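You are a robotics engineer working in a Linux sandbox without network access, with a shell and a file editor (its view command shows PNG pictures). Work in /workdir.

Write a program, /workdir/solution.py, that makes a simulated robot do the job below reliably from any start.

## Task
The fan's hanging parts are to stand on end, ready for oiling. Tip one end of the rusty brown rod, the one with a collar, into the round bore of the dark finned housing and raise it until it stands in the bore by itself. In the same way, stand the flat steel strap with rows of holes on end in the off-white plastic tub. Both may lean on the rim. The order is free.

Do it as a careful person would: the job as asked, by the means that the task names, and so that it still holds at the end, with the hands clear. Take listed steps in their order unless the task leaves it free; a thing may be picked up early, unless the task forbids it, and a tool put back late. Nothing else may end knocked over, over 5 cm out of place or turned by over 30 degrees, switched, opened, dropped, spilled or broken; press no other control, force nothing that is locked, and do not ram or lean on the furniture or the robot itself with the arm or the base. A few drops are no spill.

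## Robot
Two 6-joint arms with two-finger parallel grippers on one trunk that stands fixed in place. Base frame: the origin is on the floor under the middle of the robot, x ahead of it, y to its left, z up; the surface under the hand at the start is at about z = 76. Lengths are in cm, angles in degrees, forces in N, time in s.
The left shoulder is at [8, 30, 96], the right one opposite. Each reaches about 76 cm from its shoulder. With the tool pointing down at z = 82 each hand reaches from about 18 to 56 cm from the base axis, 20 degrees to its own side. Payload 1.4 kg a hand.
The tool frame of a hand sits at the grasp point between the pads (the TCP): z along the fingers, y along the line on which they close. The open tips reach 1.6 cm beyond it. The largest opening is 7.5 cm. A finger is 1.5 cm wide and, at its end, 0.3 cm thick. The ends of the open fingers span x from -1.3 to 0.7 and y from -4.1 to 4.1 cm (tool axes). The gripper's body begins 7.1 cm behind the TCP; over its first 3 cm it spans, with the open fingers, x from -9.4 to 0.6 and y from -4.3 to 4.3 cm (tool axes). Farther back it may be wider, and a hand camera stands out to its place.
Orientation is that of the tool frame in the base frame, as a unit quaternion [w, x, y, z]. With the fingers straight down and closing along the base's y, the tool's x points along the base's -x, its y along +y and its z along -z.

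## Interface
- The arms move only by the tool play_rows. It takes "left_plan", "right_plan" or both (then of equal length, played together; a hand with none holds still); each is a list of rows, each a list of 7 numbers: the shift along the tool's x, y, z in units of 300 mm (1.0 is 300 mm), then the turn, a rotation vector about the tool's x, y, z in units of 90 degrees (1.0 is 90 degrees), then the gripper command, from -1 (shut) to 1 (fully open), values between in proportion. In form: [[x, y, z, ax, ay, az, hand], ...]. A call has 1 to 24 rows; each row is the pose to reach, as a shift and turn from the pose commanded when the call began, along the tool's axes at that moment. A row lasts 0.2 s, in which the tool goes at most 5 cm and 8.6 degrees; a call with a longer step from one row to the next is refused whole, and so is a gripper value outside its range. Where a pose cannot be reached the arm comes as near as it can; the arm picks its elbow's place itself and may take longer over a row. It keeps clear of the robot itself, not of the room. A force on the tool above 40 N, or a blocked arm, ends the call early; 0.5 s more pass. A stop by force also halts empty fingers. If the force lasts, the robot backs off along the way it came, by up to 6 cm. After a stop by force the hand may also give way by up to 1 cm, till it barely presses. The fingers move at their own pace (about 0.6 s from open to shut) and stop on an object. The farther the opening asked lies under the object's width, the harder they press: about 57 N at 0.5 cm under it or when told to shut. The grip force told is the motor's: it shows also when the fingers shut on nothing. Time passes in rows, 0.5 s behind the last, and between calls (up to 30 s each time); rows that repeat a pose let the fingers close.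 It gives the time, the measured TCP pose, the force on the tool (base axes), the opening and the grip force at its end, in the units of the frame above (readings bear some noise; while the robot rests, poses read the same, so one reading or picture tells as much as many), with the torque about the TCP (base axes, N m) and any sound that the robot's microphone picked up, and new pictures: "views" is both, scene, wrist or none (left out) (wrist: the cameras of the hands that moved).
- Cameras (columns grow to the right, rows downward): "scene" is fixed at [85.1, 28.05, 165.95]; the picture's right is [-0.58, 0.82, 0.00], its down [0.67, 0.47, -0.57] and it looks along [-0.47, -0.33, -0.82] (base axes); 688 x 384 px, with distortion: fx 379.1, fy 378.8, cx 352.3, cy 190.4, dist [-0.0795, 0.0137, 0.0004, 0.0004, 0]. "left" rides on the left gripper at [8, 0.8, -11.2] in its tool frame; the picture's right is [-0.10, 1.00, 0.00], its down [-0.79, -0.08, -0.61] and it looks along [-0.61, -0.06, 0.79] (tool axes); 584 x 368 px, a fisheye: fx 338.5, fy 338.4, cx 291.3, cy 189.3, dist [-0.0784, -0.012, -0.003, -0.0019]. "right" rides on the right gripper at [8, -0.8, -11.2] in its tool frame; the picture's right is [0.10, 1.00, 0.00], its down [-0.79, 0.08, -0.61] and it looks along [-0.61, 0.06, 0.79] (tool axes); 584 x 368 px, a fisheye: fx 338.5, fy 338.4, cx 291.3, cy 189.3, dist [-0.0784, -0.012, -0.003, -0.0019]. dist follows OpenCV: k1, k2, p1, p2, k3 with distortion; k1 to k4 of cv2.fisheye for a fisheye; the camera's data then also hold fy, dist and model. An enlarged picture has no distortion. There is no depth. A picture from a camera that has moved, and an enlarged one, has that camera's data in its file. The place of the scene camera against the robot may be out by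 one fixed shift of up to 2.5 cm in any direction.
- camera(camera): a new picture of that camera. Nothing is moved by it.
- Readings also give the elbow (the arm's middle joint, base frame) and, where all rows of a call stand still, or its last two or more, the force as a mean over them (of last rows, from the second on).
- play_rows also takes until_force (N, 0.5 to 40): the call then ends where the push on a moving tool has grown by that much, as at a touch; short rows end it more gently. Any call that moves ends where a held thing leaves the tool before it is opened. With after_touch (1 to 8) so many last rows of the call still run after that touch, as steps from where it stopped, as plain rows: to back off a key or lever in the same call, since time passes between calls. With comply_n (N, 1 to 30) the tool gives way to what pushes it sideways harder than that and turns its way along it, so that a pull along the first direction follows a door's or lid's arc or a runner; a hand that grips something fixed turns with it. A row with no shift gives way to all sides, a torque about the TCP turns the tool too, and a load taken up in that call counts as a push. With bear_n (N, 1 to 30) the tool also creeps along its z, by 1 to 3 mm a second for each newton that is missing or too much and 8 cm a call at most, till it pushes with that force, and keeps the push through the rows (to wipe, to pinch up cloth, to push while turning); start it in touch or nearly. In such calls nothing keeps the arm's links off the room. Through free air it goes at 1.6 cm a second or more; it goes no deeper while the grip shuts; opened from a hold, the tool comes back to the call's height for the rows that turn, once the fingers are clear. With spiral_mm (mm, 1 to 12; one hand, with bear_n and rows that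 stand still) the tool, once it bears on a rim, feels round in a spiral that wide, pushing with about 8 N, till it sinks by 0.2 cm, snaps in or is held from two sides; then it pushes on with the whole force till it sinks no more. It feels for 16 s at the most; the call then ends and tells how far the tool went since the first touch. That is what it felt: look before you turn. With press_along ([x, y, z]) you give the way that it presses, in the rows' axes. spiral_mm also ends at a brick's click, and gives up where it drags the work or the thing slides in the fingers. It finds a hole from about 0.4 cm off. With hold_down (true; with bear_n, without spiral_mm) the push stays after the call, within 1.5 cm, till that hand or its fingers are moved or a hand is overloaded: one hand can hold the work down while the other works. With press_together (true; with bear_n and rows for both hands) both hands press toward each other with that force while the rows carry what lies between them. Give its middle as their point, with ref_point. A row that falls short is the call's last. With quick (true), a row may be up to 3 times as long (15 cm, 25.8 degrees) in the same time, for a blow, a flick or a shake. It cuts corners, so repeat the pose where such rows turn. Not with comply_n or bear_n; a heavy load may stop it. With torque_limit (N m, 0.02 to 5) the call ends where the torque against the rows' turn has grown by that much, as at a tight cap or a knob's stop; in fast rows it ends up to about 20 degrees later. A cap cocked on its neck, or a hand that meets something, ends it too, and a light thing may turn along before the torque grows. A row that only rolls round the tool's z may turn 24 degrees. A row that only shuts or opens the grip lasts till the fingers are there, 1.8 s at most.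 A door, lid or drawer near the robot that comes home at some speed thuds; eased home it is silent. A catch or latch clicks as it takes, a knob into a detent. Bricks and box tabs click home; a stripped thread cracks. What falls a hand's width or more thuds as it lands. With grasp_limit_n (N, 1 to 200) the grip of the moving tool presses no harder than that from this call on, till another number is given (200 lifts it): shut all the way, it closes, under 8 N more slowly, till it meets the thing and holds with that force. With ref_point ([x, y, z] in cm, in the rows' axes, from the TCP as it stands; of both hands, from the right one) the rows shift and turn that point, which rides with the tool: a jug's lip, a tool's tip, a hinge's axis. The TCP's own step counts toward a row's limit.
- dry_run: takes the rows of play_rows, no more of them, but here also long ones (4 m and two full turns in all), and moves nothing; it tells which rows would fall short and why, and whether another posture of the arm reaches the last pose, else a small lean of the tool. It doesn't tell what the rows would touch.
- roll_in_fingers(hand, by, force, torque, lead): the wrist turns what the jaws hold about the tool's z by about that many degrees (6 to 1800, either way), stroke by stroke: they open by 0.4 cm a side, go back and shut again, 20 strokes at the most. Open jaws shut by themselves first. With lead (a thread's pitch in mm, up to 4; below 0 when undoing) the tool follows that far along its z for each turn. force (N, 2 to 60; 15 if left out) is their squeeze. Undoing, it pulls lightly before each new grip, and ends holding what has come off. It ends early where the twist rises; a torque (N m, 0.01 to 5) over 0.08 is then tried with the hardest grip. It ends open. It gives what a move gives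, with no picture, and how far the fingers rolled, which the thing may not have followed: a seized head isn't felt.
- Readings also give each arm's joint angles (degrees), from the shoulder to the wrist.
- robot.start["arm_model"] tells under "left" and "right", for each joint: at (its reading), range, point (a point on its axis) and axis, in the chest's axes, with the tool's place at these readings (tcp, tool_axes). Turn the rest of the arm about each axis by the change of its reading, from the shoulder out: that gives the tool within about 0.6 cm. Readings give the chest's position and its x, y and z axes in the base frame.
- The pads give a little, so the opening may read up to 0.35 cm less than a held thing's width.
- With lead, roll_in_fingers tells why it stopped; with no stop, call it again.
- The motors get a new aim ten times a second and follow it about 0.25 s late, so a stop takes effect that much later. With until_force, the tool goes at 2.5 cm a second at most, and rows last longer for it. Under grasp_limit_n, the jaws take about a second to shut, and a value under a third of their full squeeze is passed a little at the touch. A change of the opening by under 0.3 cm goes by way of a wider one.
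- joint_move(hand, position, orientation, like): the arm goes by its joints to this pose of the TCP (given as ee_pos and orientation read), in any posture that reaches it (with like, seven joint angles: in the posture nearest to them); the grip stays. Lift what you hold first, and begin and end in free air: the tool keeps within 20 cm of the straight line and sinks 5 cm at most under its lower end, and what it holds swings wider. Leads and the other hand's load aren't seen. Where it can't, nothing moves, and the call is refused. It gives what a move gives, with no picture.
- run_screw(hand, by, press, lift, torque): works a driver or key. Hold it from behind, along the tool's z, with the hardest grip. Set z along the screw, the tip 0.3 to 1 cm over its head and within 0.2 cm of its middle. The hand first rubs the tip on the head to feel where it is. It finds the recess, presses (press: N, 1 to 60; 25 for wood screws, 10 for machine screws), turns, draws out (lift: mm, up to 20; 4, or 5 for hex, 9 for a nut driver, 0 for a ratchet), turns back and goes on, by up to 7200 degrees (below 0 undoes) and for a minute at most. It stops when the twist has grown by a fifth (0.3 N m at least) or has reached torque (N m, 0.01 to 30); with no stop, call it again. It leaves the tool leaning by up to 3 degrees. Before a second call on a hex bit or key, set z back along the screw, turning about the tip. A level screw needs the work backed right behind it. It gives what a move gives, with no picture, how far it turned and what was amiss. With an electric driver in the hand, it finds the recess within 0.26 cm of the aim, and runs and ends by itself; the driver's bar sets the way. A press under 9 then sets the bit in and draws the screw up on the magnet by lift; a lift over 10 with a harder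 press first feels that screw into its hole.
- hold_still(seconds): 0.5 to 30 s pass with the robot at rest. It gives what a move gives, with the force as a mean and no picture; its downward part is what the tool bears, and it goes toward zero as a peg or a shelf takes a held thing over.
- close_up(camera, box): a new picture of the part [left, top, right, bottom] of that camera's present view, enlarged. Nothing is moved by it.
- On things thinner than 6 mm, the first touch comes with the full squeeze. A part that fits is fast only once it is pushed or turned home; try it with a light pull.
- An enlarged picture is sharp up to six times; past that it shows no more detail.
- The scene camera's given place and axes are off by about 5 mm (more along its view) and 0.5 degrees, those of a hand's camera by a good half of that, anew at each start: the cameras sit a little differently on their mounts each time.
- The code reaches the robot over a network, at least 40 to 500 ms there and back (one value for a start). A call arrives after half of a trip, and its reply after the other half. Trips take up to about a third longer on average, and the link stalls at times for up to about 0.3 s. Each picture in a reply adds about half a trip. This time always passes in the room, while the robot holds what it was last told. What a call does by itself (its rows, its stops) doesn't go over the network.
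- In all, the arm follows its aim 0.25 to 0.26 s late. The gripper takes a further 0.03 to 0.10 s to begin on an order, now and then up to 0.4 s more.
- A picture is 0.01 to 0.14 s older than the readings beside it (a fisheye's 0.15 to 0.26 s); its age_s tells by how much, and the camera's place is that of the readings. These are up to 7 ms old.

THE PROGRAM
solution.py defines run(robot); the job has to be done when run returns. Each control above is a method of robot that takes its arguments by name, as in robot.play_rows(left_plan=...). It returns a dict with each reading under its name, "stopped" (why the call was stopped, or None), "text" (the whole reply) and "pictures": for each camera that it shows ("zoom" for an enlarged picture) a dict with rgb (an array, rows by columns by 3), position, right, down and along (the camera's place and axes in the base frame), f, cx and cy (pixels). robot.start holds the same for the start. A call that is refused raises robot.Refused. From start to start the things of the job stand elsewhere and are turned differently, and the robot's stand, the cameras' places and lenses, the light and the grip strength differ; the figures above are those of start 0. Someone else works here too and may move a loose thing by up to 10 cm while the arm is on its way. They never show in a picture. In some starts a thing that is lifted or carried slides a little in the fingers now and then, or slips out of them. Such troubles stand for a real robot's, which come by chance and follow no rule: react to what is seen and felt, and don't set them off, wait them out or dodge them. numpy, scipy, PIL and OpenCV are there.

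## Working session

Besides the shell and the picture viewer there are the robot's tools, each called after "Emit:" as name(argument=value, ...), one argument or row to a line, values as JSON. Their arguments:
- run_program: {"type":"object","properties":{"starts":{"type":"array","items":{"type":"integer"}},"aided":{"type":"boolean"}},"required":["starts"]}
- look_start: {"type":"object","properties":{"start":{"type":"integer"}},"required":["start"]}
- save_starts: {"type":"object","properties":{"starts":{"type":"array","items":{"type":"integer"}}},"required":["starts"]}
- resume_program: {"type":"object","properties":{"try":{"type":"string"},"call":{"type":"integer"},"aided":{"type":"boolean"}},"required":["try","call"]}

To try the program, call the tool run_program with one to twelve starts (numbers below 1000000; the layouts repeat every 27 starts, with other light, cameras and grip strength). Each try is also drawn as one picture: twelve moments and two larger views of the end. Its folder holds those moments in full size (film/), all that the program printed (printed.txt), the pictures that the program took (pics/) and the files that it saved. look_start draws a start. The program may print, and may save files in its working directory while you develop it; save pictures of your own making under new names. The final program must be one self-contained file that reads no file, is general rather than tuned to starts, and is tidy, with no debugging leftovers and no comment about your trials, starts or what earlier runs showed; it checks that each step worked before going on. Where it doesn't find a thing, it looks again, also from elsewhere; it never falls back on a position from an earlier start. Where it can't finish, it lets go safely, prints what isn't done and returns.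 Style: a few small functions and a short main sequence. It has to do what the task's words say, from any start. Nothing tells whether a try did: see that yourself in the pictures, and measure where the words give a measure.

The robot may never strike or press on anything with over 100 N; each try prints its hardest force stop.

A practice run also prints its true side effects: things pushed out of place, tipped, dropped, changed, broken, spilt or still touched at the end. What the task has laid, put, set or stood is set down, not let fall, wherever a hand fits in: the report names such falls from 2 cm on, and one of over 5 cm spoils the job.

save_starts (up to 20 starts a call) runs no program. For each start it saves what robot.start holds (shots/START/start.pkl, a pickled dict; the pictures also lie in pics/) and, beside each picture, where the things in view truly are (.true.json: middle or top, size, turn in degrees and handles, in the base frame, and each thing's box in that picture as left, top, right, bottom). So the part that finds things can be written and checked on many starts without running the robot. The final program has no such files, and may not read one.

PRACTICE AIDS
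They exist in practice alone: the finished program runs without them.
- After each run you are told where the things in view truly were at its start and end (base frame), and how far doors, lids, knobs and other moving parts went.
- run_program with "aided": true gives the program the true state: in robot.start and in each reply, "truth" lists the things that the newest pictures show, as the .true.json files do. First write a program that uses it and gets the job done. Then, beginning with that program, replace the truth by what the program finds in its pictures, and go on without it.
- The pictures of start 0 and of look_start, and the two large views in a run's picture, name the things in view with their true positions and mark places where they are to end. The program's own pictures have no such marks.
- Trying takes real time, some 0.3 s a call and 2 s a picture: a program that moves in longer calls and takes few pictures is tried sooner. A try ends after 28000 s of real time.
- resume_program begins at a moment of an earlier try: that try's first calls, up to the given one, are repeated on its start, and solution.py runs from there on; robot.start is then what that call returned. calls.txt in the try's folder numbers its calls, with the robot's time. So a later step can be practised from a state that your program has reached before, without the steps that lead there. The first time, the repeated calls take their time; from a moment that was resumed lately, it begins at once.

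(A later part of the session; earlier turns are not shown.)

```bash
cd /workdir; cat src/p1*.py src/p2*.py
```

```text
"""Stand the rod in the finned housing and the slotted strap in the plastic tub.

Lengths are in cm and angles in degrees; a pose is a 4x4 matrix in the robot's base frame.
"""
import itertools
from collections import Counter
from dataclasses import dataclass, replace

import cv2
import numpy as np
from scipy import ndimage
from scipy.optimize import least_squares
from scipy.spatial import KDTree
from scipy.spatial.distance import cdist
from scipy.spatial.transform import Rotation

TABLE = 76.0


class Trouble(Exception):
    """A step did not go as planned."""


class Slip(Trouble):
    """A thing has left the fingers."""


# ---------------------------------------------------------------- geometry

inv = np.linalg.inv
norm = np.linalg.norm


def shift(x=0.0, y=0.0, z=0.0):
    offset = np.stack(np.broadcast_arrays(x, y, z), -1)
    pose = np.tile(np.eye(4), offset.shape[:-1] + (1, 1))
    pose[..., :3, 3] = offset
    return pose


def spin(axis, degrees):
    angle = np.radians(degrees)
    i, j = {"x": (1, 2), "y": (2, 0), "z": (0, 1)}[axis]
    pose = np.tile(np.eye(4), np.shape(angle) + (1, 1))
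    pose[..., i, i] = pose[..., j, j] = np.cos(angle)
    pose[..., j, i], pose[..., i, j] = np.sin(angle), -np.sin(angle)
    return pose


def to_pose(twist):
    """The pose that six numbers give: a shift and a rotation vector."""
    pose = shift(*twist.T[:3])
    pose[..., :3, :3] = Rotation.from_rotvec(twist[..., 3:], degrees=True).as_matrix()
    return pose


def to_twist(pose):
    return np.r_[pose[:3, 3], Rotation.from_matrix(pose[:3, :3]).as_rotvec(degrees=True)]


def origin(pose):
    return pose[..., :3, 3]


def apply(pose, points):
    return points @ np.swapaxes(pose[..., :3, :3], -1, -2) + pose[..., None, :3, 3]


def grid(*axes):
    return np.stack(np.meshgrid(*axes, indexing="ij"), -1)


def box(xs, ys, zs, count=2):
    return grid(*(np.linspace(*span, count) for span in (xs, ys, zs))).reshape(-1, 3)


def circle(radius, count):
    angle = np.arange(count) * 2 * np.pi / count
    return radius * np.c_[np.cos(angle), np.sin(angle), 0 * angle]


# ---------------------------------------------------------------- the robot's build

SIDE = {"left": 1, "right": -1}
UPPER_ARM, FOREARM, WRIST_LINK, KINK = 26.4, 25.2, 7.4, 13.77
WRIST = np.array([-4.37, 0.0, -16.64])
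WRIST_MOTOR = shift(x=-6)
JOINT_LOW = np.array([-140, -88, 13.8, -88, -88, -118])
JOINT_HIGH = np.array([140, 118, 175, 88, 88, 118])
GIVE = np.array([0, 0.06, 0.07, 0.51, 0.57, 0.57])      # how far 1 kg on a lever of 1 cm bends each joint
PLINTH = np.array([[-10, 16], [-44.5, 44.5], [80, 86]])
COLUMN = np.array([[-2.5, 2.5], [-2.5, 2.5], [86, 150]])
FINGERTIP = np.array([-0.3, 0.0, 1.6])
OPEN = 7.5


def arm_base(hand):
    return np.array([6.0, 30.0 * SIDE[hand], 96.0])


def links(hand, q):
    """Poses of shoulder, elbow, forearm's end, wrist and tool at the joint angles q."""
    q = np.moveaxis(np.asarray(q, float), -1, 0)
    shoulder = shift(*arm_base(hand)) @ spin("z", q[0]) @ shift(x=2) @ spin("y", q[1])
    elbow = shoulder @ shift(z=UPPER_ARM) @ spin("y", q[2] - KINK)
    forearm = elbow @ shift(z=FOREARM) @ spin("y", q[3] + KINK)
    wrist = forearm @ shift(z=WRIST_LINK)
    tool = wrist @ spin("x", -q[4]) @ spin("z", -q[5]) @ shift(*-WRIST)
    return shoulder, elbow, forearm, wrist, tool


def forward(hand, q):
    return links(hand, q)[-1]


def inverse(hand, tool):
    """Joint angles for a tool pose, and the room (about cm) left to the arm's limits."""
    x, y, z = np.moveaxis(origin(tool @ shift(*WRIST)) - arm_base(hand), -1, 0)
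    yaw = np.degrees(np.arctan2(y, x))
    turned = spin("z", -yaw) @ tool
    side = np.degrees(np.arcsin(np.clip(turned[..., 1, 2], -1, 1)))
    pitch = (np.degrees(np.arctan2(turned[..., 0, 2], turned[..., 2, 2])) + 45) % 360 - 45
    roll = np.degrees(np.arctan2(-turned[..., 1, 0], turned[..., 1, 1]))
    out = np.hypot(x, y) - 2 - WRIST_LINK * np.sin(np.radians(pitch))
    up = z - WRIST_LINK * np.cos(np.radians(pitch))
    span = np.hypot(out, up)
    bend = np.arccos(np.clip((span**2 - UPPER_ARM**2 - FOREARM**2) / (2 * UPPER_ARM * FOREARM), -1, 1))
    shoulder = np.degrees(np.arctan2(out, up) - np.arctan2(FOREARM * np.sin(bend), UPPER_ARM + FOREARM * np.cos(bend)))
    elbow = np.degrees(bend) + KINK
    q = np.stack([yaw, shoulder, elbow, pitch - shoulder - elbow, side, roll], -1)
    to_limits = np.minimum(q - JOINT_LOW, JOINT_HIGH - q).min(-1)
    return q, np.min([UPPER_ARM + FOREARM - span, to_limits / 4, np.hypot(x, y) / 2 - 4], 0)


def within_reach(hand, tool):
    return forward(hand, inverse(hand, tool)[0].clip(JOINT_LOW + (0, 0, 4, 0, 0, 0), JOINT_HIGH))


def sag(hand, q, load):
    """By how much the weight of a held thing bends each joint."""
    if load is None:
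        return 0 * q
    heights = (forward(hand, q[..., None, :] + np.eye(7, 6, -1)) @ inv(load.tool))[..., 2, 3]
    return load.thing.mass * GIVE * np.degrees(heights[..., :1] - heights[..., 1:])


def hand_parts(width):
    """The fingers, body, motor, camera and camera stalk as convex point sets in the tool frame."""
    parts = []
    for side in (1, -1):
        tip = box((-1.2, 0.6), (side * width / 2, side * (width / 2 + 0.4)), (1.6, 1.6))
        root = box((-9.4, 0.6), (side * width / 2, side * (width / 2 + 2.7)), (-7.1, -7.1))
        parts.append(np.concatenate([tip + (root - tip) * share for share in np.linspace(0, 1, 4)]))
    return parts + [box((-9.4, 0.6), (-4.4, 4.4), (-10.1, -7.1), 3), box((-7.9, -0.9), (-3.5, 3.5), (-20, -10), 3),
                    box((7.4, 11.2), (-2.5, 2.5), (-14.8, -11.2)), box((0, 7.4), (-1, 1), (-14.5, -12.5))]


def arm_parts(hand, q, width):
    """The whole arm as convex point sets in the base frame."""
    *joints, tool = links(hand, q)
    joints = [arm_base(hand) - (0, 0, 6)] + [origin(joint) for joint in (*joints, joints[-1] @ WRIST_MOTOR)]
    ball = np.concatenate([apply(spin("y", turn), circle(5, 8)) for turn in (0, 45, 90, 135)])
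    limbs = [(np.linspace(a, b, 4)[:, None] + ball).reshape(-1, 3) for a, b in zip(joints, joints[1:])]
    return limbs + [apply(tool, part) for part in hand_parts(width)]


# ---------------------------------------------------------------- moving an arm

class Arm:
    """One arm. Goals are true poses: the sag and the joint errors that the cameras reveal are allowed for."""

    def __init__(self, robot, hand):
        self.robot, self.hand, self.reply = robot, hand, robot.start
        self.aim = self.reading()
        self.opening = OPEN
        self.error = np.zeros(6)
        self.load = None

    def read(self, name):
        return self.reply[f"{self.hand}_{name}"]

    def reading(self):
        pose = shift(*self.read("ee_pos"))
        pose[:3, :3] = Rotation.from_quat(np.roll(self.read("orientation"), -1)).as_matrix()
        return pose

    def angles(self):
        return inverse(self.hand, self.reading())[0]

    def pose(self):
        return forward(self.hand, self.angles() + self.error)

    def holding(self):
        return self.load is not None and -0.6 < self.read("gripper_width") - 2 * self.load.thing.half_width < 1

    def play(self, path, pace=(4.7, 8.3)):
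        """Command poses one after the other, at most so many cm and degrees a row. Returns whether all were allowed."""
        poses, path = [], within_reach(self.hand, np.array(path))
        for start, end in zip([self.aim, *path], path):
            twist = to_twist(inv(start) @ end)
            count = int(max(norm(twist.reshape(2, 3), axis=1) / pace)) + 1
            poses += [start @ to_pose(twist * n / count) for n in range(1, count + 1)]
        # Rows that end with the arm far under their aim count as blocked, so there it goes by its joints instead.
        rows = max((n for n, pose in enumerate(poses[:24], 1) if self.droop(pose) < 5), default=0)
        part, rest = poses[:rows or 4], poses[rows or 4:]
        if rows or not self.joint_move(part[-1]):
            self.play_rows(part)
        allowed = self.went_well()
        return (not rest or self.play(rest, pace)) and allowed

    def droop(self, pose):
        q = inverse(self.hand, pose)[0]
        return pose[2, 3] - forward(self.hand, q + sag(self.hand, q, self.load))[2, 3]

    def play_rows(self, poses):
        rows = [[*to_twist(inv(self.aim) @ pose) / np.repeat([30, 90], 3), 2 * self.opening / OPEN - 1] for pose in poses]
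        self.reply, self.aim = self.robot.play_rows(**{self.hand + "_plan": np.array(rows).tolist()}), poses[-1]

    def joint_move(self, pose):
        turn = np.roll(Rotation.from_matrix(pose[:3, :3]).as_quat(), 1)
        try:
            self.reply = self.robot.joint_move(hand=self.hand, position=origin(pose).tolist(), orientation=turn.tolist(), like=self.read("joint angles"))
        except self.robot.Refused:
            return False
        self.aim = pose
        return True

    def went_well(self):
        """Whether the last call ran as asked. If not, the commanded pose is stated anew, so that the arm stays where it is."""
        stopped = self.reply["stopped"]
        if not stopped and "short by" not in self.reply["text"]:
            return True
        self.restate()
        if stopped:
            raise (Slip if "left the tool" in stopped else Trouble)(stopped)
        return False

    def restate(self):
        self.aim = within_reach(self.hand, forward(self.hand, self.angles() - self.holding() * sag(self.hand, self.angles(), self.load)))
        self.joint_move(self.aim)

    def grip(self, opening):
        self.opening = min(opening, OPEN)
        self.play_rows([self.aim] * 7)
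        self.went_well()

    def relax(self, share=1.0):
        """Take back that share of the push on what the hand touches."""
        self.play([self.aim @ to_pose(share * to_twist(inv(self.aim) @ self.reading()))])

    def miss(self, goal):
        """How many cm and degrees the hand is from the goal."""
        return norm(to_twist(inv(self.pose()) @ goal).reshape(2, 3), axis=1)

    def move(self, goal):
        """Go straight by what the joints lack to the goal."""
        lack = inverse(self.hand, goal)[0] - self.angles() - self.error
        return self.play([forward(self.hand, inverse(self.hand, self.aim)[0] + lack)], pace=(1.5, 4))

    def settle(self, goal):
        """Move until the soft joints have really brought the hand to the goal."""
        for _ in range(6):
            if all(self.miss(goal) < (0.3, 1)):
                return
            self.move(goal)
        if any(self.miss(goal) > (2, 6)):
            raise Trouble(f"the {self.hand} hand does not get to its goal")

    def swing(self, stations):
        """Go by the joints through the stations, easing in and out."""
        knots = np.r_[[inverse(self.hand, self.aim)[0]], stations - self.error - sag(self.hand, stations, self.load)]
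        poses = forward(self.hand, np.concatenate([np.linspace(a, b, 400) for a, b in zip(knots, knots[1:])]))
        steps = inv(poses[:-1]) @ poses[1:]
        turns = np.degrees(Rotation.from_matrix(steps[:, :3, :3]).magnitude())
        rows = np.cumsum(np.maximum(norm(origin(steps), axis=1) / 4, turns / 7)) * (1.5 if self.load else 1)
        ends = np.linspace(0, 1, int(1.25 * rows[-1]) + 3)[1:]
        ends = (ends - 0.2 * np.sin(2 * np.pi * ends) / (2 * np.pi)) * rows[-1]
        self.play([*poses[1:][np.searchsorted(rows, ends[:-1])], poses[-1], poses[-1]])

    def sink(self, pose_at, height, up=(0, 0, 1), deepest=-6):
        """Follow poses of falling height, which should meet a floor at 0, until the hand is borne up. Returns the height."""
        for _ in range(40):
            borne = origin(self.reading() - self.aim) @ up
            if borne > 1.6 or norm(self.read("contact_force")) > 20 or height < deepest:
                break
            lower = height - np.clip(max(height, -borne) / 3, 0.5, 3)
            goal = pose_at(lower)
            allowed = self.move(goal)
            height = lower + (height - lower) * (origin(self.pose() - goal) @ up) / (origin(pose_at(height) - goal) @ up)
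            if any(self.miss(pose_at(height)) > (3, 8)):
                raise Trouble(f"the {self.hand} hand was pushed aside")
            if not allowed:
                break
        return height


# ---------------------------------------------------------------- pictures

WORKSPACE = np.array([[-5.0, 100.0], [-90.0, 90.0]])


def plane(bounds, step, z):
    return grid(*(np.arange(low, high, step) for low, high in bounds), [z])[:, :, 0]


def square(half):
    return np.array([[-half, half]] * 2, float)


def blur(image, weight, sigma):
    """Gaussian mean of the image over the weighted pixels."""
    weight = weight.astype(np.float32)
    return cv2.GaussianBlur(image * weight, (0, 0), sigma) / (cv2.GaussianBlur(weight, (0, 0), sigma) + 1e-5)


class View:
    """A picture with its camera. Colours are relative to the bench top, and NaN where the robot is in the way."""

    def __init__(self, camera, picture, arms):
        self.camera, self.picture = camera, picture
        self.q = arms[camera].angles() if camera in arms else None
        self.given = shift(*picture["position"])
        self.given[:3, :3] = np.transpose([picture["right"], picture["down"], picture["along"]])
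        self.pose = self.given
        self.colour = picture["rgb"].astype(np.float32)
        self.colour[self.hidden(arms)] = np.nan
        seen = self.sample(plane(WORKSPACE, 1.0, TABLE)).reshape(-1, 3)
        seen = seen[np.isfinite(seen[:, 0])]
        seen = seen[np.argsort(seen.sum(1))] if len(seen) > 20 else np.full((20, 3), np.nan)
        self.colour /= np.median(seen[int(0.6 * len(seen)):int(0.95 * len(seen))], 0) + 1

    def project(self, points):
        """Pixels of points in the base frame; NaN for those far off the camera's axis."""
        x, y, z = np.tensordot(self.pose[:3, :3], points - origin(self.pose), (0, -1)).astype(np.float32)
        off_axis = np.hypot(x, y) + 1e-9
        angle = np.arctan2(off_axis, z)
        angle = np.where(angle < 1.3, angle, np.nan)
        lens = self.picture
        radius, terms = (angle, 4) if lens.get("model") == "fisheye" else (np.tan(angle), 2)
        bulge = np.polyval(np.float32([1, *lens.get("dist", ())[:terms]])[::-1], radius * radius)
        scale = lens["f"] * radius * bulge / off_axis
        return np.stack([x * scale + lens["cx"], y * scale + lens["cy"]], -1)

    def hidden(self, arms):
        """Mask of the pixels that show the robot or lie outside the lens's circle."""
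        parts = [box(*PLINTH, 12), box(*COLUMN, 12)]
        for arm in arms.values():
            parts += arm_parts(arm.hand, arm.angles(), arm.read("gripper_width"))
        mask = np.zeros(self.colour.shape[:2], np.uint8)
        for part in parts:
            pixels = self.project(part)
            pixels = pixels[np.isfinite(pixels[:, 0])].astype(np.int32)
            if len(pixels) > 2 and norm(part.mean(0) - origin(self.pose)) > 5:
                cv2.fillConvexPoly(mask, cv2.convexHull(pixels), 1)
        if self.q is not None:
            rows, columns = np.indices(mask.shape)
            mask[np.hypot(columns - self.picture["cx"], rows - self.picture["cy"]) > 305] = 1
        return cv2.dilate(mask, np.ones((11, 11))) > 0

    def sample(self, points, image=None):
        """Colours seen along the lines of sight through a 2-D array of points."""
        pixels = np.nan_to_num(self.project(points), nan=-9).astype(np.float32)
        image = self.colour if image is None else image
        return cv2.remap(image, pixels, None, cv2.INTER_LINEAR, borderValue=(np.nan,) * 4)

    def bare(self):
        """1 where the picture shows the smooth, light bench top, 0 where something else, NaN where the robot."""
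        grey = np.log(np.nan_to_num(self.colour.mean(-1)) + 0.1)
        smooth = np.abs(cv2.GaussianBlur(grey, (0, 0), 1) - cv2.GaussianBlur(grey, (0, 0), 3)) < 0.07
        light = likeness(cv2.GaussianBlur(self.colour, (3, 3), 0), BENCH) > 0.5
        return cv2.morphologyEx(np.float32(smooth & light), cv2.MORPH_OPEN, np.ones((7, 7))) + 0 * self.colour[..., 0]

    def find_marks(self):
        """Scratches and stains of the bench top: their directions from the camera, and descriptors."""
        coarse = plane(WORKSPACE, 2.0, TABLE)
        near = coarse[np.isfinite(self.sample(coarse)[..., 0]) & (norm(coarse - origin(self.pose), axis=-1) < self.picture["f"] / 5)]
        self.rays, self.marks = np.zeros((0, 3)), np.zeros((0, 128), np.float32)
        if len(near) < 20:
            return
        points = plane(np.c_[near.min(0), near.max(0)][:2], 0.12, TABLE)
        grey = np.nan_to_num(self.sample(points).mean(-1))
        light = cv2.erode(np.uint8(grey > 0.55), np.ones((5, 5)))
        grey = np.log(grey + 0.1)
        detail = np.clip(128 + 1500.0 * light * (blur(grey, light, 1.2) - blur(grey, light, 10)), 0, 255)
        keys, marks = cv2.SIFT_create(2500, contrastThreshold=0.015).detectAndCompute(np.uint8(detail), light)
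        if keys:
            places = points[0, 0] + 0.12 * np.array([(key.pt[1], key.pt[0], 0) for key in keys])
            self.rays = apply(inv(self.pose), places)
            self.marks = np.sqrt(marks / marks.sum(1, keepdims=True))


def on_table(poses, rays):
    """Where rays, given in their cameras' frames, meet the bench top."""
    way = np.einsum("...ij,...j->...i", poses[..., :3, :3], rays)
    return (origin(poses) + way * (TABLE - poses[..., 2, 3:]) / way[..., 2:])[..., :2]


def common_marks(a, b, gate):
    """Pairs of rays along which two views see the same marks of the bench top, at most the gate apart."""
    if min(len(a.rays), len(b.rays)) < 20 or norm(origin(a.pose) - origin(b.pose)) < 4 * gate:
        return []
    at_a, at_b = on_table(a.pose, a.rays), on_table(b.pose, b.rays)
    shared = np.flatnonzero(KDTree(at_b).query(at_a)[0] < 2)
    apart = cdist(at_a[shared], at_b)
    alike = np.where(apart < 7, a.marks[shared] @ b.marks.T, 0)
    rows, j = np.arange(len(shared)), alike.argmax(1)
    first, alike[rows, j] = alike[rows, j], 0
    sure = (1 - first < 0.64 * (1 - alike.max(1))) & (apart[rows, j] < gate)
    i, j = shared[sure], j[sure]
    if len(set(j)) < 15:
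        return []
    agree = cv2.findHomography(at_a[i], at_b[j], cv2.RANSAC, 0.3)[1].ravel() > 0
    i, j = i[agree], j[agree]
    if len(set(j)) < 15 or abs(at_a[i].std(0).sum() / at_b[j].std(0).sum() - 1) > 0.15:
        return []
    return list(zip(a.rays[i], b.rays[j]))[::1 + len(i) // 30]


def adjust(views, matches):
    """Correct the cameras' poses so that matched marks coincide. Returns each arm's joint errors."""
    handheld = {hand: [n for n, view in enumerate(views) if view.camera == hand] for hand in SIDE}
    q = {hand: np.array([views[n].q for n in handheld[hand]]) for hand in SIDE}
    mounts = {hand: inv(forward(hand, q[hand])) @ [views[n].given for n in handheld[hand]] for hand in SIDE}
    scene = [n for n, view in enumerate(views) if view.camera == "scene"]
    first, second, rays_a, rays_b = (np.array([match[k] for match in matches]) for k in range(4))
    spread = np.array([[1.2] * 3 + [0.4] * 3] + [[0.2] * 3 + [0.25] * 3] * 2 + [[1.3] * 6] * 2 + [[0.4] * 6] * sum(map(len, q.values())))

    def unpack(x):
        x = x.reshape(-1, 6) * spread
        poses = np.array([view.given for view in views])
        poses[scene] = poses[scene] @ to_pose(x[0])
        own = dict(zip(SIDE, np.split(x[5:], [len(q["left"])])))
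        for k, hand in enumerate(SIDE):
            poses[handheld[hand]] = forward(hand, q[hand] + x[3 + k] + own[hand]) @ mounts[hand] @ to_pose(x[1 + k])
        return poses, {hand: (x[3 + k], own[hand][-1]) for k, hand in enumerate(SIDE)}

    def misfit(x):
        poses = unpack(x)[0]
        gaps = (on_table(poses[first], rays_a) - on_table(poses[second], rays_b)).ravel() / 0.2
        return np.r_[x, gaps / (1 + gaps**2) ** 0.25]

    x = np.zeros(spread.size)
    poses, errors = unpack(least_squares(misfit, x, method="lm", max_nfev=7 * len(x)).x if matches else x)
    for view, pose in zip(views, poses):
        view.pose = pose
    return errors
```

```bash
cd /workdir; cat src/p3*.py src/p4*.py
```

```text
# ---------------------------------------------------------------- finding things

@dataclass(frozen=True)
class Thing:
    """A thing's outline (a rounded rectangle at height z) and its ranges of lightness, warmth and redness."""
    name: str
    half_length: float
    half_width: float
    rounding: float
    z: float
    colour: tuple
    least_fit: float
    mass: float = 0.0
    depth: float = 0.0
    wall: float = 0.0
    play: float = 0.0       # how far from a vessel's middle its thing touches the rim

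    def distance(self, points):
        """Signed distance from the outline, in the thing's own frame."""
        over = np.abs(points[..., :2]) - (self.half_length, self.half_width) + self.rounding
        return norm(np.maximum(over, 0), axis=-1) + np.minimum(over.max(-1), 0) - self.rounding


ROD = Thing("rod", 15.2, 1.2, 0, TABLE + 1.4, ((0.0, 0.55), (0.2, 0.8), (0.04, 0.2)), 0.45, mass=0.5)
STRAP = Thing("strap", 7.0, 2.2, 0, TABLE + 0.4, ((0.2, 0.85), (0.05, 0.3), (-0.05, 0.04)), 0.54, mass=0.15)
HOUSING = Thing("housing", 5.0, 5.0, 5.0, TABLE + 13.5, ((-1, 0.32), (0.12, 0.7), (0.0, 0.15)), 0.33, depth=13.5, wall=2.7, play=3.8)
TUB = Thing("tub", 5.2, 5.2, 5.2, TABLE + 8.7, ((0.15, 1.4), (0.08, 0.45), (-0.12, 0.015)), 0.6, depth=8.3, wall=0.3, play=4.5)
BENCH = ((0.6, 1.6), (-0.12, 0.22), (-0.06, 0.04))
VESSEL = {STRAP: TUB, ROD: HOUSING}


def tints(colour):
    red, green, blue = np.moveaxis(np.log(colour + 0.05), -1, 0)
    return colour.mean(-1), red - blue, (red + blue) / 2 - green


def likeness(colour, ranges):
    """1 for colours well within the ranges, 0 for those well outside."""
    within = [np.minimum(tint - low, high - tint) / soft for tint, (low, high), soft in zip(tints(colour), ranges, (0.12, 0.08, 0.025))]
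    return np.clip(np.min(within, 0) + 0.5, 0, 1)


def evidence(views, thing, points, step):
    """Over a plane of points, averaged over the views: seen at all, the thing's colour, and the lie of edges."""
    total = np.zeros((4,) + points.shape[:2], np.float32)
    for view in views:
        if np.isnan(view.sample(points[::6, ::6])).all():
            continue
        sight = points - origin(view.pose)
        colour = view.sample(points)
        colour[-sight[..., 2] < 0.3 * norm(sight, axis=-1)] = np.nan
        grey, warmth, _ = tints(colour)
        slopes = [np.gradient(cv2.GaussianBlur(tint, (5, 5), 0.18 / step), step) for tint in (np.log(grey + 0.1), 3 * warmth)]
        doubled = np.array([(dx + 1j * dy) ** 2 for dx, dy in slopes])
        edge = doubled.sum(0) * (np.abs(doubled).sum(0) + 0.04) ** -1
        total += np.nan_to_num([np.isfinite(grey), likeness(colour, thing.colour), edge.real, edge.imag])
    return total / np.maximum(total[0], 1)


def best_fit(views, thing, frame, bounds, step, turns, prior):
    """How well (1 at best) and where the outline fits best in the frame's plane. The prior scores places."""
    margin = step * np.ceil((thing.half_length + 2.5) / step)
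    points = apply(frame, plane(bounds + (-margin, margin), step, 0))
    seen, like, edge_cos, edge_sin = evidence(views, thing, points, step)
    patch = plane(square(margin) + (0, step / 2), step, 0)
    inner = (slice(len(patch) // 2, -(len(patch) // 2)),) * 2
    bonus = prior(points[inner])
    fits = []
    for turn in [0] if thing.rounding else turns:
        distance = thing.distance(apply(spin("z", -turn), patch))
        dx, dy = np.gradient(distance, step)
        inside, outside, rim = (k / k.sum() for k in (distance < -0.2, np.abs(distance - 1.5) < 0.7, np.exp(-(distance / 0.25) ** 2)))
        contrast = inside - (0.1 if thing.rounding else 0.5) * outside
        layers = [(seen, inside), (like, contrast), (edge_cos, rim * (dx**2 - dy**2)), (edge_sin, rim * 2 * dx * dy)]
        shown, filled, *edges = (cv2.filter2D(image, -1, kernel)[inner] for image, kernel in layers)
        score = (filled + (sum(edges) - shown) / 2) / (0.25 + 0.75 * shown) + bonus
        pose = frame @ spin("z", turn)
        pose[:3, 3] = points[inner].reshape(-1, 3)[score.argmax()]
        fits.append((score.max(), pose))
    return max(fits, key=lambda fit: fit[0])


def nearness(pose, weight):
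    return lambda points: -weight * norm(points - origin(pose), axis=-1)


def find(views, thing, frame, bounds, prior):
    """The best fit of a thing that rests on the bench, and its pose."""
    pose = best_fit(views, thing, frame, bounds, 0.35, np.arange(-90, 90, 4), prior)[1]
    return best_fit(views, thing, pose, square(1.5), 0.12, np.arange(-4, 4.1), nearness(pose, 0.004))


def collar_first(views, pose):
    """The rod's pose with x toward its lighter, warmer collar."""
    spots = apply(pose, grid([-12.7, -7, 7, 12.7], np.linspace(-0.7, 0.7, 8), [0])[:, :, 0])
    votes = 0
    for view in views:
        grey, warmth, _ = tints(view.sample(spots).mean(1))
        glow = np.log(grey + 0.05) + 2 * warmth
        votes += np.nan_to_num(np.clip(glow[[0, 3]] - glow[[1, 2]] - 0.25, -0.3, 0.3)) @ (-1, 1)
    return pose if votes >= 0 else pose @ spin("z", 180)


def swung(view, thing, grip):
    """By what angle a held thing's foot has sunk about the grip, a frame between the pads; told by the taper of its sides."""
    grey = cv2.GaussianBlur(np.log(view.picture["rgb"].mean(-1, dtype=np.float32) + 10), (1, 5), 0)
    step = np.abs(np.roll(grey, 1, 1) - np.roll(grey, -1, 1))
    step /= step + 0.08
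    along, widths = np.linspace(1.5, 6, 24), 0
    lines = grid(*[np.arange(0.55, 1.3, 0.007) * thing.half_width] * 2).reshape(-1, 2)
    for side in (1, -1):
        outermost = step - (np.roll(step, 3 * side, 1) + np.roll(step, 5 * side, 1)) / 2
        points = apply(grip, origin(shift(along, side * np.linspace(*lines.T, len(along), axis=1))))
        widths = widths + lines[np.nansum(view.sample(points, outermost), 1).argmax()]
    eye = origin(inv(grip) @ view.pose)
    near, far = eye + (origin(shift(along[[0, -1]])) - eye) * 2 * thing.half_width / widths[:, None]
    x, _, z = far - (near + (0, 0, -0.4)) / 2
    return np.degrees(np.arctan2(-z, x))


def pooled(layers):
    """The mean of arrays, one for each view, in which NaN means unseen; what only one of several views sees counts half."""
    total = count = views = 0
    for views, layer in enumerate(layers, 1):
        total, count = total + np.nan_to_num(layer), count + np.isfinite(layer)
    return total / np.maximum(count, min(views, 2))


def traits(view, thing, poses, buried):
    """Along both sides of a thing in these poses: the contrast of its edge, and the unevenness of its margin and of its row of holes."""
    middle = apply(poses, origin(shift(np.linspace(0.3, 2 * thing.half_length - buried, 14 if buried else 22) - thing.half_length)))
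    sight = middle[:, 0] - origin(view.pose)
    across = np.cross(poses[:, :3, 0], sight / norm(sight, axis=1, keepdims=True))
    broadside = norm(across, axis=1, keepdims=True)
    across = across / broadside if thing is ROD else poses[:, :3, 1]
    lines = (thing.half_width + 0.35, thing.half_width - 0.3, 1.0)
    colour = np.array([[view.sample(middle + side * line * across[:, None]) for side in (1, -1)] for line in lines])
    grey = np.log(colour.mean(-1) + 0.1)
    edges = likeness(colour[1], thing.colour) * np.tanh(np.abs(grey[0] - grey[1]) / 0.2) * np.minimum(2 * broadside, 1)
    return np.r_[[edges], np.tanh((ndimage.convolve1d(grey[1:], (1, -2, 1)) / 0.2) ** 2)]


def shown(views, thing, poses, buried=0):
    """How well (1 at best) the views show a thing in poses of any attitude, but for that length of its foot."""
    edges, margins, holes = pooled(traits(view, thing, poses, buried) for view in views).mean(3)
    return edges.min(0) * ((1 if thing is ROD else holes.min(0)) - margins.mean(0))


def refine(views, thing, poses, buried=0):
    """How well the thing is shown in the best pose near the given ones, and that pose."""
    chance = np.random.default_rng(0)
    for spread in (1, 0.5, 0.25, 0.12):
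        twists = chance.normal(0, spread, (6000, 6)) * (0.3 if buried else 1.5, 1, 1, 8, 2.5, 3)
        poses = np.resize(poses, (6000, 4, 4)) @ to_pose(twists)
        scores = shown(views, thing, poses, buried)
        poses = poses[np.argsort(-scores)[:100]]
    return scores.max(), poses[0]


def find_fallen(views, thing, allowed):
    """The best fit of a thing that may lean on something or stand on end, and its pose, with z upward or toward the robot."""
    points, chance = grid(*(np.arange(*span) for span in WORKSPACE), TABLE + np.arange(2 * thing.half_length)), np.random.default_rng(0)
    like = pooled(likeness(view.sample(points.reshape(len(points), -1, 3)), thing.colour) for view in views).reshape(points.shape[:3]) ** 2
    slender = (like - 2 * ndimage.gaussian_filter(like, 2.5)) * allowed(points)
    middles = points.reshape(-1, 3)[np.argsort(-slender.ravel())[:1500]].repeat(150, 0)
    poses = shift(*middles.T) @ spin("z", chance.uniform(0, 360, len(middles))) @ spin("y", 90 * chance.random(len(middles)) ** 2)
    axes = apply(poses, origin(shift(np.linspace(-1, 1, 9) * (thing.half_length - 1)))) - points[0, 0, 0]
    scores = ndimage.map_coordinates(slender, axes.T, order=1).mean(0) - 0.02 * np.abs(axes[:, -1, 2] - 1)
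    fit, pose = refine(views, thing, poses[np.argsort(-scores)[:500]])
    _, y, z = ((0, 0, 1) - origin(pose) * (0.002, 0.002, 0)) @ pose[:3, :3]
    return fit, pose @ spin("x", np.degrees(np.arctan2(-y, z)) if thing is ROD else 180 * (z < 0))


def propped(thing, poses):
    """Whether a thing in these poses rests on anything but the bench alone."""
    return np.abs(poses[..., 2, 3] - thing.z) > 0.01


# ---------------------------------------------------------------- what is known of the bench

CELL = 0.5


def lookout(hand, outward, roll=0):
    """Joint angles from which the hand's camera overlooks the bench; with a roll it looks back from farther out."""
    shoulder = 20 if roll else -5
    return np.array([SIDE[hand] * outward, shoulder, 91 - shoulder, 83, 0, SIDE[hand] * roll])


def lookup(chart, points):
    index = ((points[..., :2] - WORKSPACE[:, 0]) / CELL + 0.5).astype(int)
    return chart[index[..., 0].clip(0, chart.shape[0] - 1), index[..., 1].clip(0, chart.shape[1] - 1)]


def box_distance(bounds, points):
    over = np.abs(points - bounds.mean(1)) - np.ptp(bounds, axis=1) / 2
    return norm(np.maximum(over, 0), axis=-1) + np.minimum(over.max(-1), 0)


def body_distance(thing, pose, points):
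    """Distance from a thing's body; a vessel's reaches from its rim down to the bench."""
    local = (points - origin(pose)) @ pose[:3, :3]
    if thing in VESSEL:
        return box_distance(np.outer([thing.half_length, thing.half_width, thing.z - TABLE], [-1, 1]), local)
    return post_distance(thing.half_width + thing.wall, 0, local)


def post_distance(radius, top, points):
    beside, above = norm(points[..., :2], axis=-1) - radius, points[..., 2] - top
    return np.hypot(np.maximum(beside, 0), np.maximum(above, 0)) + np.minimum(np.maximum(beside, above), 0)


class World:
    """The arms, the places of the job's things and a chart of everything else."""

    def __init__(self, robot):
        self.robot = robot
        self.arms = {hand: Arm(robot, hand) for hand in SIDE}
        self.errors = {hand: np.zeros(6) for hand in SIDE}
        self.scene = View("scene", robot.start["pictures"]["scene"], self.arms)
        self.views, self.matches, self.places, self.stood, self.setbacks = [], [], {}, set(), Counter()
        self.patience = 7.0
        self.ceiling = np.zeros(plane(WORKSPACE, CELL, 0).shape[:2])
        self.off_bench = self.free = self.ceiling

    def snap(self, hand):
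        return View(hand, self.robot.camera(camera=hand)["pictures"][hand], self.arms)

    def zoom(self, corners):
        """A list with an enlarged scene picture that holds the given pixels; empty if they are out of view."""
        low, high = np.nan_to_num([corners.min(0), corners.max(0)]).clip(0, self.scene.colour.shape[1::-1]).astype(int)
        if min(high - low) < 20:
            return []
        view = View("scene", self.robot.close_up(camera="scene", box=[*low.tolist(), *high.tolist()])["pictures"]["zoom"], self.arms)
        view.pose = self.scene.pose
        return [view]

    def zoom_on(self, pose, radius):
        return self.zoom(self.scene.project(origin(pose) + circle(radius, 12)))

    def tiles(self):
        """Enlarged scene pictures of all that the arms could reach."""
        reach = plane(WORKSPACE, 3, TABLE).reshape(-1, 3)
        pixels = self.scene.project(reach[(reach[:, 0] > 10) & (norm(reach[:, :2], axis=1) < 85)])
        size = np.array(self.scene.colour.shape[1::-1]) / 3
        boxes = [np.array([corner - 0.04, corner + 1.04]) * size for corner in grid(range(3), range(3)).reshape(-1, 2)]
        return [view for low, high in boxes if ((pixels > low) & (pixels < high)).all(1).sum() > 12 for view in self.zoom(np.array([low, high]))]

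    def register(self, views, rough=False):
        """Tie new views to the known ones, and so learn where the cameras and the hands truly are."""
        known = len(self.views)
        for view in views:
            if view.q is not None:
                view.pose = forward(view.camera, view.q + self.errors[view.camera]) @ inv(forward(view.camera, view.q)) @ view.given
            view.find_marks()
        self.views += views
        pairs = [(n, m, a, b) for (m, b), (n, a) in itertools.combinations(enumerate(self.views), 2) if n >= known and m < 24]
        if rough:
            adjust(self.views, [(n, m, *rays) for n, m, a, b in pairs if (a.q is None) != (b.q is None) for rays in common_marks(a, b, 7)])
        self.matches += [(n, m, *rays) for n, m, a, b in pairs for rays in common_marks(a, b, 2)]
        for hand, (steady, latest) in adjust(self.views + [self.scene], self.matches).items():
            self.errors[hand] = steady
            self.arms[hand].error = steady + latest * (views[-1].camera == hand)

    def outline_bench(self):
        """Chart the distance from the stretch of bench whose marks were matched."""
        marks = [(on_table(self.views[n].pose, a), on_table(self.views[m].pose, b)) for n, m, a, b in self.matches]
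        marks = np.array([a for a, b in marks if norm(a - b) < 0.2])
        beyond = np.ones(self.ceiling.shape, np.uint8)
        if len(marks):
            cv2.fillConvexPoly(beyond, cv2.convexHull(np.int32((marks - WORKSPACE[:, 0]) / CELL)[:, ::-1].copy()), 0)
            self.off_bench = ndimage.distance_transform_edt(beyond) * CELL

    def chart(self, views):
        """Carve away all space through which some view sees bare bench; other things may stand in what is left."""
        points = plane(WORKSPACE, CELL, TABLE)
        masks = [view.bare() for view in views]
        solid, heights = np.ones(points.shape[:2], bool), np.zeros(points.shape[:2])
        for height in range(19):
            seen = np.array([view.sample(points + (0, 0, height), mask) for view, mask in zip(views, masks)])
            own = np.zeros_like(solid)
            for thing, pose in self.places.items():
                margin = {ROD: 2, STRAP: 1.2, TUB: 0.9, HOUSING: 4.3 if height > 9 else -np.inf}[thing]
                own |= body_distance(thing, pose, points + (0, 0, height)) < margin
            if height == 0:
                free = own | ((seen >= 0.5).sum(0) > (seen < 0.5).sum(0))
            solid &= (seen < 0.5).any(0) & ~(seen >= 0.5).any(0) & ~own
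            heights += solid
        heights[box_distance(PLINTH, points + (0, 0, 7)) < 5] = 0
        cone = -2.5 * norm(plane(square(3) + (0, CELL), CELL, 0), axis=-1)
        self.ceiling = ndimage.grey_dilation(np.where(heights > 0, TABLE + heights + 0.5, TABLE - 20), structure=cone)
        patches = ndimage.label(free & (self.off_bench < 1))[0]
        bench = patches == 1 + np.bincount(patches.ravel(), minlength=2)[1:].argmax()
        self.free = ndimage.distance_transform_edt(ndimage.binary_closing(bench)) * CELL

    def in_vessel(self, thing, pose):
        vessel = VESSEL[thing]
        return vessel in self.places and body_distance(vessel, self.places[vessel], apply(pose, spine(thing))).min() < -3.5

    def room(self, points, but=(), over_bench=False):
        """Distances from what is surely there (the robot's trunk, the job's things) and from what the chart only suspects."""
        sure = [box_distance(part, points) - 1 for part in (PLINTH, COLUMN)] + [points[..., 2] - TABLE] * over_bench
        sure += [body_distance(thing, pose, points) for thing, pose in self.places.items() if thing not in but]
        for thing, vessel in VESSEL.items():
            if vessel in self.places and thing not in self.places:
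                sure.append(post_distance(4 + thing.half_length / 2.2, 2 * thing.half_length - vessel.depth, points - origin(self.places[vessel])))
        return np.min(sure, 0), (points[..., 2] - lookup(self.ceiling, points)) / 1.5
```

```bash
cd /workdir; cat src/p5*.py
```

```text
# ---------------------------------------------------------------- planning

HOVER = 8.0
IMPOSSIBLE = 250.0
HANDOVER = 6.0
SHUT = 0.4


@dataclass
class Grasp:
    """A way to hold a thing. In the hand, the thing's x axis points to its foot, on the camera's side."""
    thing: Thing
    hand: str
    turned: int             # 180 if the foot is the lying thing's other end
    offset: float           # from the thing's middle to the fingertips, away from the foot
    flat: np.ndarray        # the tool's pose in the thing's frame as it is taken
    cost: float
    for_standing: bool = False
    pushing: bool = False   # the fingers are shut, and only push the thing
    swing: float = 0.0      # how far the foot has since sunk about the grip

    @property
    def aslant(self):
        """Whether the hand leans to one side of the thing."""
        return abs(self.flat[2, 1]) > 0.1

    @property
    def opening(self):
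        return SHUT if self.pushing else min(2 * self.thing.half_width + 3, 7.0)

    def on(self, place):
        return place @ spin("z", self.turned) @ self.flat

    @property
    def tool(self):
        return shift(x=-self.offset) @ spin("y", -self.swing) @ shift(x=self.offset) @ self.flat


@dataclass
class Stand:
    """How a held thing goes into its vessel: tipped in at one tilt, raised to another on the way down and leant on the rim."""
    thing: Thing
    facing: float           # bearing of the hand from the thing
    leaning: float          # bearing toward which the top leans
    entry_tilt: float
    tilt: float

    def pose(self, vessel, height):
        """The thing's pose with its foot so high over the vessel's floor."""
        depth, play = VESSEL[self.thing].depth, VESSEL[self.thing].play
        share = np.clip(height / (depth + 1), 0, 1)
        aside = (play - depth * np.tan(np.radians(self.tilt))) * (1 - share)
        foot = shift(*origin(vessel)) @ spin("z", self.leaning) @ shift(x=aside, z=height - depth)
        lean = spin("y", self.tilt + (self.entry_tilt - self.tilt) * share**2)
        return foot @ lean @ spin("z", self.facing - self.leaning) @ spin("y", 90) @ shift(x=-self.thing.half_length)


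def spine(thing, count=9):
    """Points that span a thing, in its frame."""
    return grid(np.linspace(-1, 1, count) * thing.half_length, np.array([-1, 1]) * thing.half_width, [0]).reshape(-1, 3)


def outline(load, tool):
    return apply(tool @ inv(load.tool), spine(load.thing))


def heading(pose):
    return np.degrees(np.arctan2(pose[..., 1, 0], pose[..., 0, 0]))


def strain(room, wanted, needed=-np.inf):
    return (np.clip(wanted - room, 0, 4.5 * wanted) / wanted) ** 2 + IMPOSSIBLE * (room < needed)


def cheapest(moves):
    return min(moves, key=lambda move: move[0])


def arm_room(world, hand, q, width, but, over_bench):
    """Least distances of hand and forearm from what is surely there and from what is suspected."""
    _, elbow, forearm, wrist, tool = links(hand, q)
    joints = origin(np.stack([wrist @ WRIST_MOTOR, wrist, forearm, (elbow + forearm) / 2], -3))
    points = np.concatenate([apply(tool, np.concatenate(hand_parts(width))), joints], -2)
    girth = np.r_[np.zeros(points.shape[-2] - 4), [4.5] * 4]
    return [(room - girth).min(-1) for room in world.room(points, but, over_bench)]


def hand_cost(world, hand, tools, width, but, reach=0.5, over_bench=False):
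    """How awkward tool poses are: near the arm's limits, or near something."""
    q, spare = inverse(hand, tools)
    cost = 3 * strain(spare, reach + 3, reach) + (q[..., 4] / 90) ** 2
    ok = cost < IMPOSSIBLE
    sure, suspected = arm_room(world, hand, q[ok], width, but, over_bench)
    cost[ok] += 6 * strain(sure, 3, 0.6) + 3 * strain(suspected, 2.5)
    return cost


def travel_cost(world, arm, q):
    """How unfit postures are for passing through; a load is best carried low and over bare bench."""
    carried, tools = [arm.load.thing] if arm.load else [], forward(arm.hand, q)
    rooms = np.array(arm_room(world, arm.hand, q, arm.opening, carried, True))
    cost = strain(inverse(arm.hand, tools)[1], 2)
    if arm.load:
        points = outline(arm.load, tools)
        rooms = np.minimum(rooms, np.min(world.room(points, carried, True), -1))
        cost += (points[..., 2].mean(-1) - TABLE) / 100 + 0.25 * (lookup(world.free, points) < 1).mean(-1)
    return cost + 4 * strain(rooms[0], 8, 1.5) + 2 * strain(rooms[1], 6)


def route(world, arm, goal):
    """Stations in joint space that take the arm and its load to the goal by the best of many ways."""
    chance = np.random.default_rng(0)
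    best = np.linspace(arm.angles() + arm.error, goal, 4)
    for spread in (1, 0.5, 0.25) if arm.load else (1,):
        detours = chance.normal(0, 1, (200, 1, 6)) + chance.normal(0, 0.6, (200, 2, 6))
        detours *= np.linspace(0, spread, 200)[:, None, None] * (10, 25, 25, 30, 10, 15)
        knots = best + np.pad(detours, ((0, 0), (1, 1), (0, 0)))
        knots[:, 1:3] = knots[:, 1:3].clip(JOINT_LOW + 6, JOINT_HIGH - 6)
        q = np.linspace(knots[:, :-1], knots[:, 1:], 8, axis=2)
        steps = norm(np.diff(origin(forward(arm.hand, q)), axis=2), axis=-1) + norm(np.diff(q, axis=2), axis=-1) / 5
        costs = (travel_cost(world, arm, (q[:, :, 1:] + q[:, :, :-1]) / 2) + 0.15) * steps
        best = knots[costs.sum((1, 2)).argmin()]
    return best[1:]


def vantage(world, arm, point, avoid=()):
    """A tool pose from which the hand's camera sees a point past the fingers, and its bearing, if possible none of those to avoid."""
    bearing, slope, distance, side = grid(np.arange(0, 360, 15), (20, 35, 50, 62), (28, 36, 46, 58), (-25, 25)).reshape(-1, 4).T
    eye = shift(*point) @ spin("z", bearing) @ spin("y", slope) @ shift(z=distance) @ spin("y", 180)
    tools = eye @ spin("z", 180) @ spin("x", side) @ spin("y", 30) @ shift(x=-8, z=11.2)
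    q, spare = inverse(arm.hand, tools)
    costs = travel_cost(world, arm, q) + strain(spare, 3, 1) + (distance / 50) ** 2 + (slope / 80) ** 2 + norm(q - arm.angles(), axis=1) / 200
    for used in avoid:
        costs += 3 * np.cos(np.radians(bearing - used) / 2) ** 8
    return tools[costs.argmin()], bearing[costs.argmin()]


def grasps(world, thing):
    """All the ways in which a hand might take a lying thing; those that have failed cost more."""
    if thing is ROD:
        ways = itertools.product(SIDE, (0, 180), (-10, -6, -1.5, 1, 3, 5, 7, 10), (-22, -10, 0, 12, 24), (-35, -18, 0, 18, 35))
    else:
        ways = itertools.product(SIDE, (0, 180), (-4, 0, 3.5, 4.7), (-20, -10, 0, 12, 22, 30), (0,))
    for hand, turned, offset, pitch, side in ways:
        tips = shift(x=-offset, z=TABLE - thing.z + 1.2 * abs(np.tan(np.radians(side))) + abs(pitch) / 60)
        flat = tips @ spin("x", 180 + side) @ spin("y", pitch) @ shift(*-FINGERTIP)
        if thing is ROD:
            cost = (pitch / 35) ** 2 + (side / 15) ** 2 + ((offset + (-1.4 if turned else 1.4)) / 3.5) ** 2
        else:
            cost = (pitch / 22) ** 2 + (offset / 4.7) ** 4
        cost += world.setbacks[thing, hand, turned, offset]
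        yield Grasp(thing, hand, turned, offset, flat, cost, 0 < offset < 8 and not side and (thing is STRAP or not turned))


def push(world, thing, hand, turned, offset, height, facing, pitch):
    """A way to set the shut fingertips on a thing, or beyond its end."""
    flat = shift(x=-offset, z=height) @ spin("z", facing) @ spin("x", 180) @ spin("y", pitch) @ shift(*-FINGERTIP)
    return Grasp(thing, hand, turned, offset, flat, 4 + (pitch / 30) ** 2 + world.setbacks[thing, hand, turned, offset], pushing=True)


def drags(world, thing):
    """Ways to press on a flat thing, so as to drag it out of a place too tight for a grasp."""
    ways = itertools.product(SIDE, (0, 180), (2, 4, 5.7), [0], range(0, 360, 20), (-20, 0, 20))
    return [push(world, thing, *way) for way in ways if thing is STRAP and not propped(thing, world.places[thing])]


def grasp_cost(world, grasp, places):
    tools = grasp.on(places)
    path = np.stack([tools @ shift(z=along) for along in (-HOVER, 1)])
    steep = bool(places[:, 2, 2].min() < 0.85)
    return hand_cost(world, grasp.hand, path, grasp.opening, [grasp.thing], over_bench=steep).max(0) + grasp.cost


def grasp_pose(world, grasp):
    """The tool pose that takes the thing where it is; a little to one side if a finger comes close to something else."""
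    asides = np.linspace(-0.8, 0.8, 5)
    tools = grasp.on(world.places[grasp.thing]) @ shift(y=asides)
    return tools[np.argmin(hand_cost(world, grasp.hand, tools, grasp.opening, [grasp.thing]) + 1.5 * asides**2)]


def best_stand(world, grasp):
    """The cheapest way to stand the thing up from this grasp, and its cost."""
    thing = grasp.thing
    vessel, depth = world.places[VESSEL[thing]], VESSEL[thing].depth
    x, y, _ = arm_base(grasp.hand) - origin(vessel)
    leans, tilts = (range(0, 360, 45), ((9, 9), (22, 9))) if thing is ROD else ((0, 180), ((10, 10), (24, 10), (24, 22)))
    facings = np.degrees(np.arctan2(y, x)) + np.arange(-90, 91, 10)
    choices = np.array([(facing, facing + lean, *tilt) for facing, lean, tilt in itertools.product(facings, leans, tilts)]).T
    stands = Stand(thing, *choices)
    path = np.stack([stands.pose(vessel, height) for height in (depth + 5, depth / 2, 0)]) @ grasp.tool
    costs = hand_cost(world, grasp.hand, np.r_[path, path[-1:] @ shift(z=-9)], 2 * thing.half_width + 2, [thing], 1.5, True)
    costs = costs.max(0) + costs.mean(0) / 2 + (stands.entry_tilt / 40) ** 2 + (stands.tilt / 17) ** 4
    return costs.min() + thing.mass * (grasp.offset / 4) ** 4, Stand(thing, *choices[:, costs.argmin()])


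def apart(thing, pose, other):
    return norm(apply(pose, spine(thing)) - apply(other, spine(thing)), axis=1).max()


def pinned(thing, poses):
    """Whether the thing lies too close to the plinth to be lifted."""
    over = apply(poses, spine(thing))
    over[..., 2] = PLINTH[2].mean()
    return (box_distance(PLINTH, over).min(-1) < 2) & ~propped(thing, poses)


def between(start, end, share):
    """Poses on the bench that lead from one to another."""
    turn = (heading(end) - heading(start) + 180) % 360 - 180
    place = origin(start) + np.multiply.outer(share, origin(end) - origin(start))
    return shift(*np.moveaxis(place, -1, 0)) @ spin("z", heading(start) + np.multiply.outer(share, turn))


def spots(world, thing):
    """Poses on bare bench, clear of everything, where the thing could be put down; many are near where it lies."""
    now, chance = world.places[thing], np.random.default_rng(0)
    far = shift(*chance.uniform((15, -60), (62, 60), (4000, 2)).T, thing.z) @ spin("z", chance.uniform(0, 360, 4000))
    near = shift(*chance.normal(now[:2, 3], 9, (1500, 2)).T, thing.z) @ spin("z", chance.normal(heading(now), 25, 1500))
    picks = []
    for poses, count in ((far, 300), (near, 120)):
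        points = apply(poses, spine(thing))
        clear = (lookup(world.free, points).min(1) > 2) & (world.room(points, [thing])[0].min(1) > 3.5) & ~pinned(thing, poses)
        picks.append(poses[clear][:count])
    return np.concatenate(picks)


def slide_cost(world, thing, ends):
    """How awkward it is to slide the thing straight to these poses."""
    points = apply(between(world.places[thing], ends, np.linspace(0.06, 1, 24)), spine(thing, 25))
    sure, suspected = world.room(points, [thing])
    travel = norm(np.diff(points, axis=0), axis=-1).sum(0).max(1)
    return 6 * strain(sure[3:].min((0, 2)), 1.5, 0.3) + (strain(suspected.min(2), 2).mean(0) * 2 + 1 / 8) * travel


def resting_place(world, grasp):
    """A spot, near where the thing was taken, on which the hand can well lay it down again."""
    places = spots(world, grasp.thing)
    return places[np.argmin(grasp_cost(world, grasp, places) + norm(origin(places) - origin(world.places[grasp.thing]), axis=1) / 20)]


def best_nudge(world, thing):
    """For a thing that lies too close along something to be gripped: how to push one end aslant, where to, and the cost."""
    ways, now, length = [], world.places[thing], thing.half_length
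    for hand, turned, out, facing, pitch in itertools.product(SIDE, (0, 180), (1, -1), (90, -90), range(-54, 55, 9)):
        grasp = push(world, thing, hand, turned, length + 3, -0.5, facing, pitch)
        spot = now @ spin("z", turned) @ shift(x=length + 7) @ spin("z", -15 * out) @ shift(x=-length) @ spin("z", turned)
        beyond = lookup(world.off_bench, apply(spot, spine(thing))).mean()
        ways.append((grasp_cost(world, grasp, np.array([now, spot])).sum() + slide_cost(world, thing, spot[None])[0] + beyond, grasp, spot))
    return cheapest(ways)


def slides(world, grasp):
    """Whether the thing stays on the bench while this grasp moves it."""
    return grasp.pushing or pinned(grasp.thing, world.places[grasp.thing])


def sweep_cost(world, grasp, spot):
    """How much more awkward the hand is in the middle of a slide than at its ends."""
    costs = grasp_cost(world, grasp, between(world.places[grasp.thing], spot, np.linspace(0, 1, 9)))
    return costs.max() - costs[[0, -1]].max()


def best_relay(world, thing, options, take, finish):
    """The cost, grasp and spot of the best first move, given what each grasp costs to take and to stand the thing with."""
    useful = (finish < min(finish.min() + 4, IMPOSSIBLE)) | (take < min(take.min() + 8, IMPOSSIBLE)) | [grasp.cost < 0.2 for grasp in options]
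    options, take, finish = list(itertools.compress(options, useful)), take[useful, None], finish[useful, None]
    sliding, pushing = np.array([(slides(world, grasp), grasp.pushing) for grasp in options]).T[..., None]
    now, clear, outward = world.places[thing], spots(world, thing), np.concatenate([circle(radius, 24) for radius in (5, 9, 14)])
    places = np.concatenate([clear, shift(*outward[outward[:, 0] > -1].T) @ now])
    dragged = np.arange(len(places)) >= len(clear)
    hold = np.array([grasp_cost(world, grasp, places) for grasp in options])
    grip = np.where(pushing, np.inf, hold)
    rest = np.where(pinned(thing, places), np.inf, grip + finish).min(0)
    rest = np.minimum(rest, (grip + HANDOVER + (grip + rest)[:, ~dragged].min(1, keepdims=True)).min(0))
    way = np.where(sliding, slide_cost(world, thing, places) / (1 + 4 * pushing), norm(origin(places) - origin(now), axis=1) / 40)
    total = np.where(pushing == dragged, take + HANDOVER + way + hold + rest, np.inf)
    best = (np.inf, None, None)
    for n, m in zip(*np.unravel_index(np.argsort(total, None)[:1000], total.shape)):
        if total[n, m] < best[0]:
            best = cheapest([best, (total[n, m] + (sweep_cost(world, options[n], places[m]) if sliding[n] else 0), options[n], places[m])])
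    return best


def plan(world, thing):
    """The next move for a lying thing: a grasp, and a better spot to put it, or None if it can be stood up at once."""
    now, options = world.places[thing], [*grasps(world, thing), *drags(world, thing)]
    finish = np.array([best_stand(world, grasp)[0] if grasp.for_standing else np.inf for grasp in options])
    take = np.array([grasp_cost(world, grasp, now[None])[0] for grasp in options])
    moves = [(np.inf if pinned(thing, now) else np.min(take + finish), options[np.argmin(take + finish)], None)]
    if moves[0][0] > HANDOVER + finish.min() + 1:
        moves.append(best_relay(world, thing, options, take, finish))
    if take.min() > 25 and thing is ROD and not propped(thing, now):
        moves.append(best_nudge(world, thing))
    cost, grasp, spot = cheapest(moves)
    if cost >= IMPOSSIBLE:
        raise Trouble(f"no way is seen to take the {thing.name} to the {VESSEL[thing].name}")
    return grasp, spot
```

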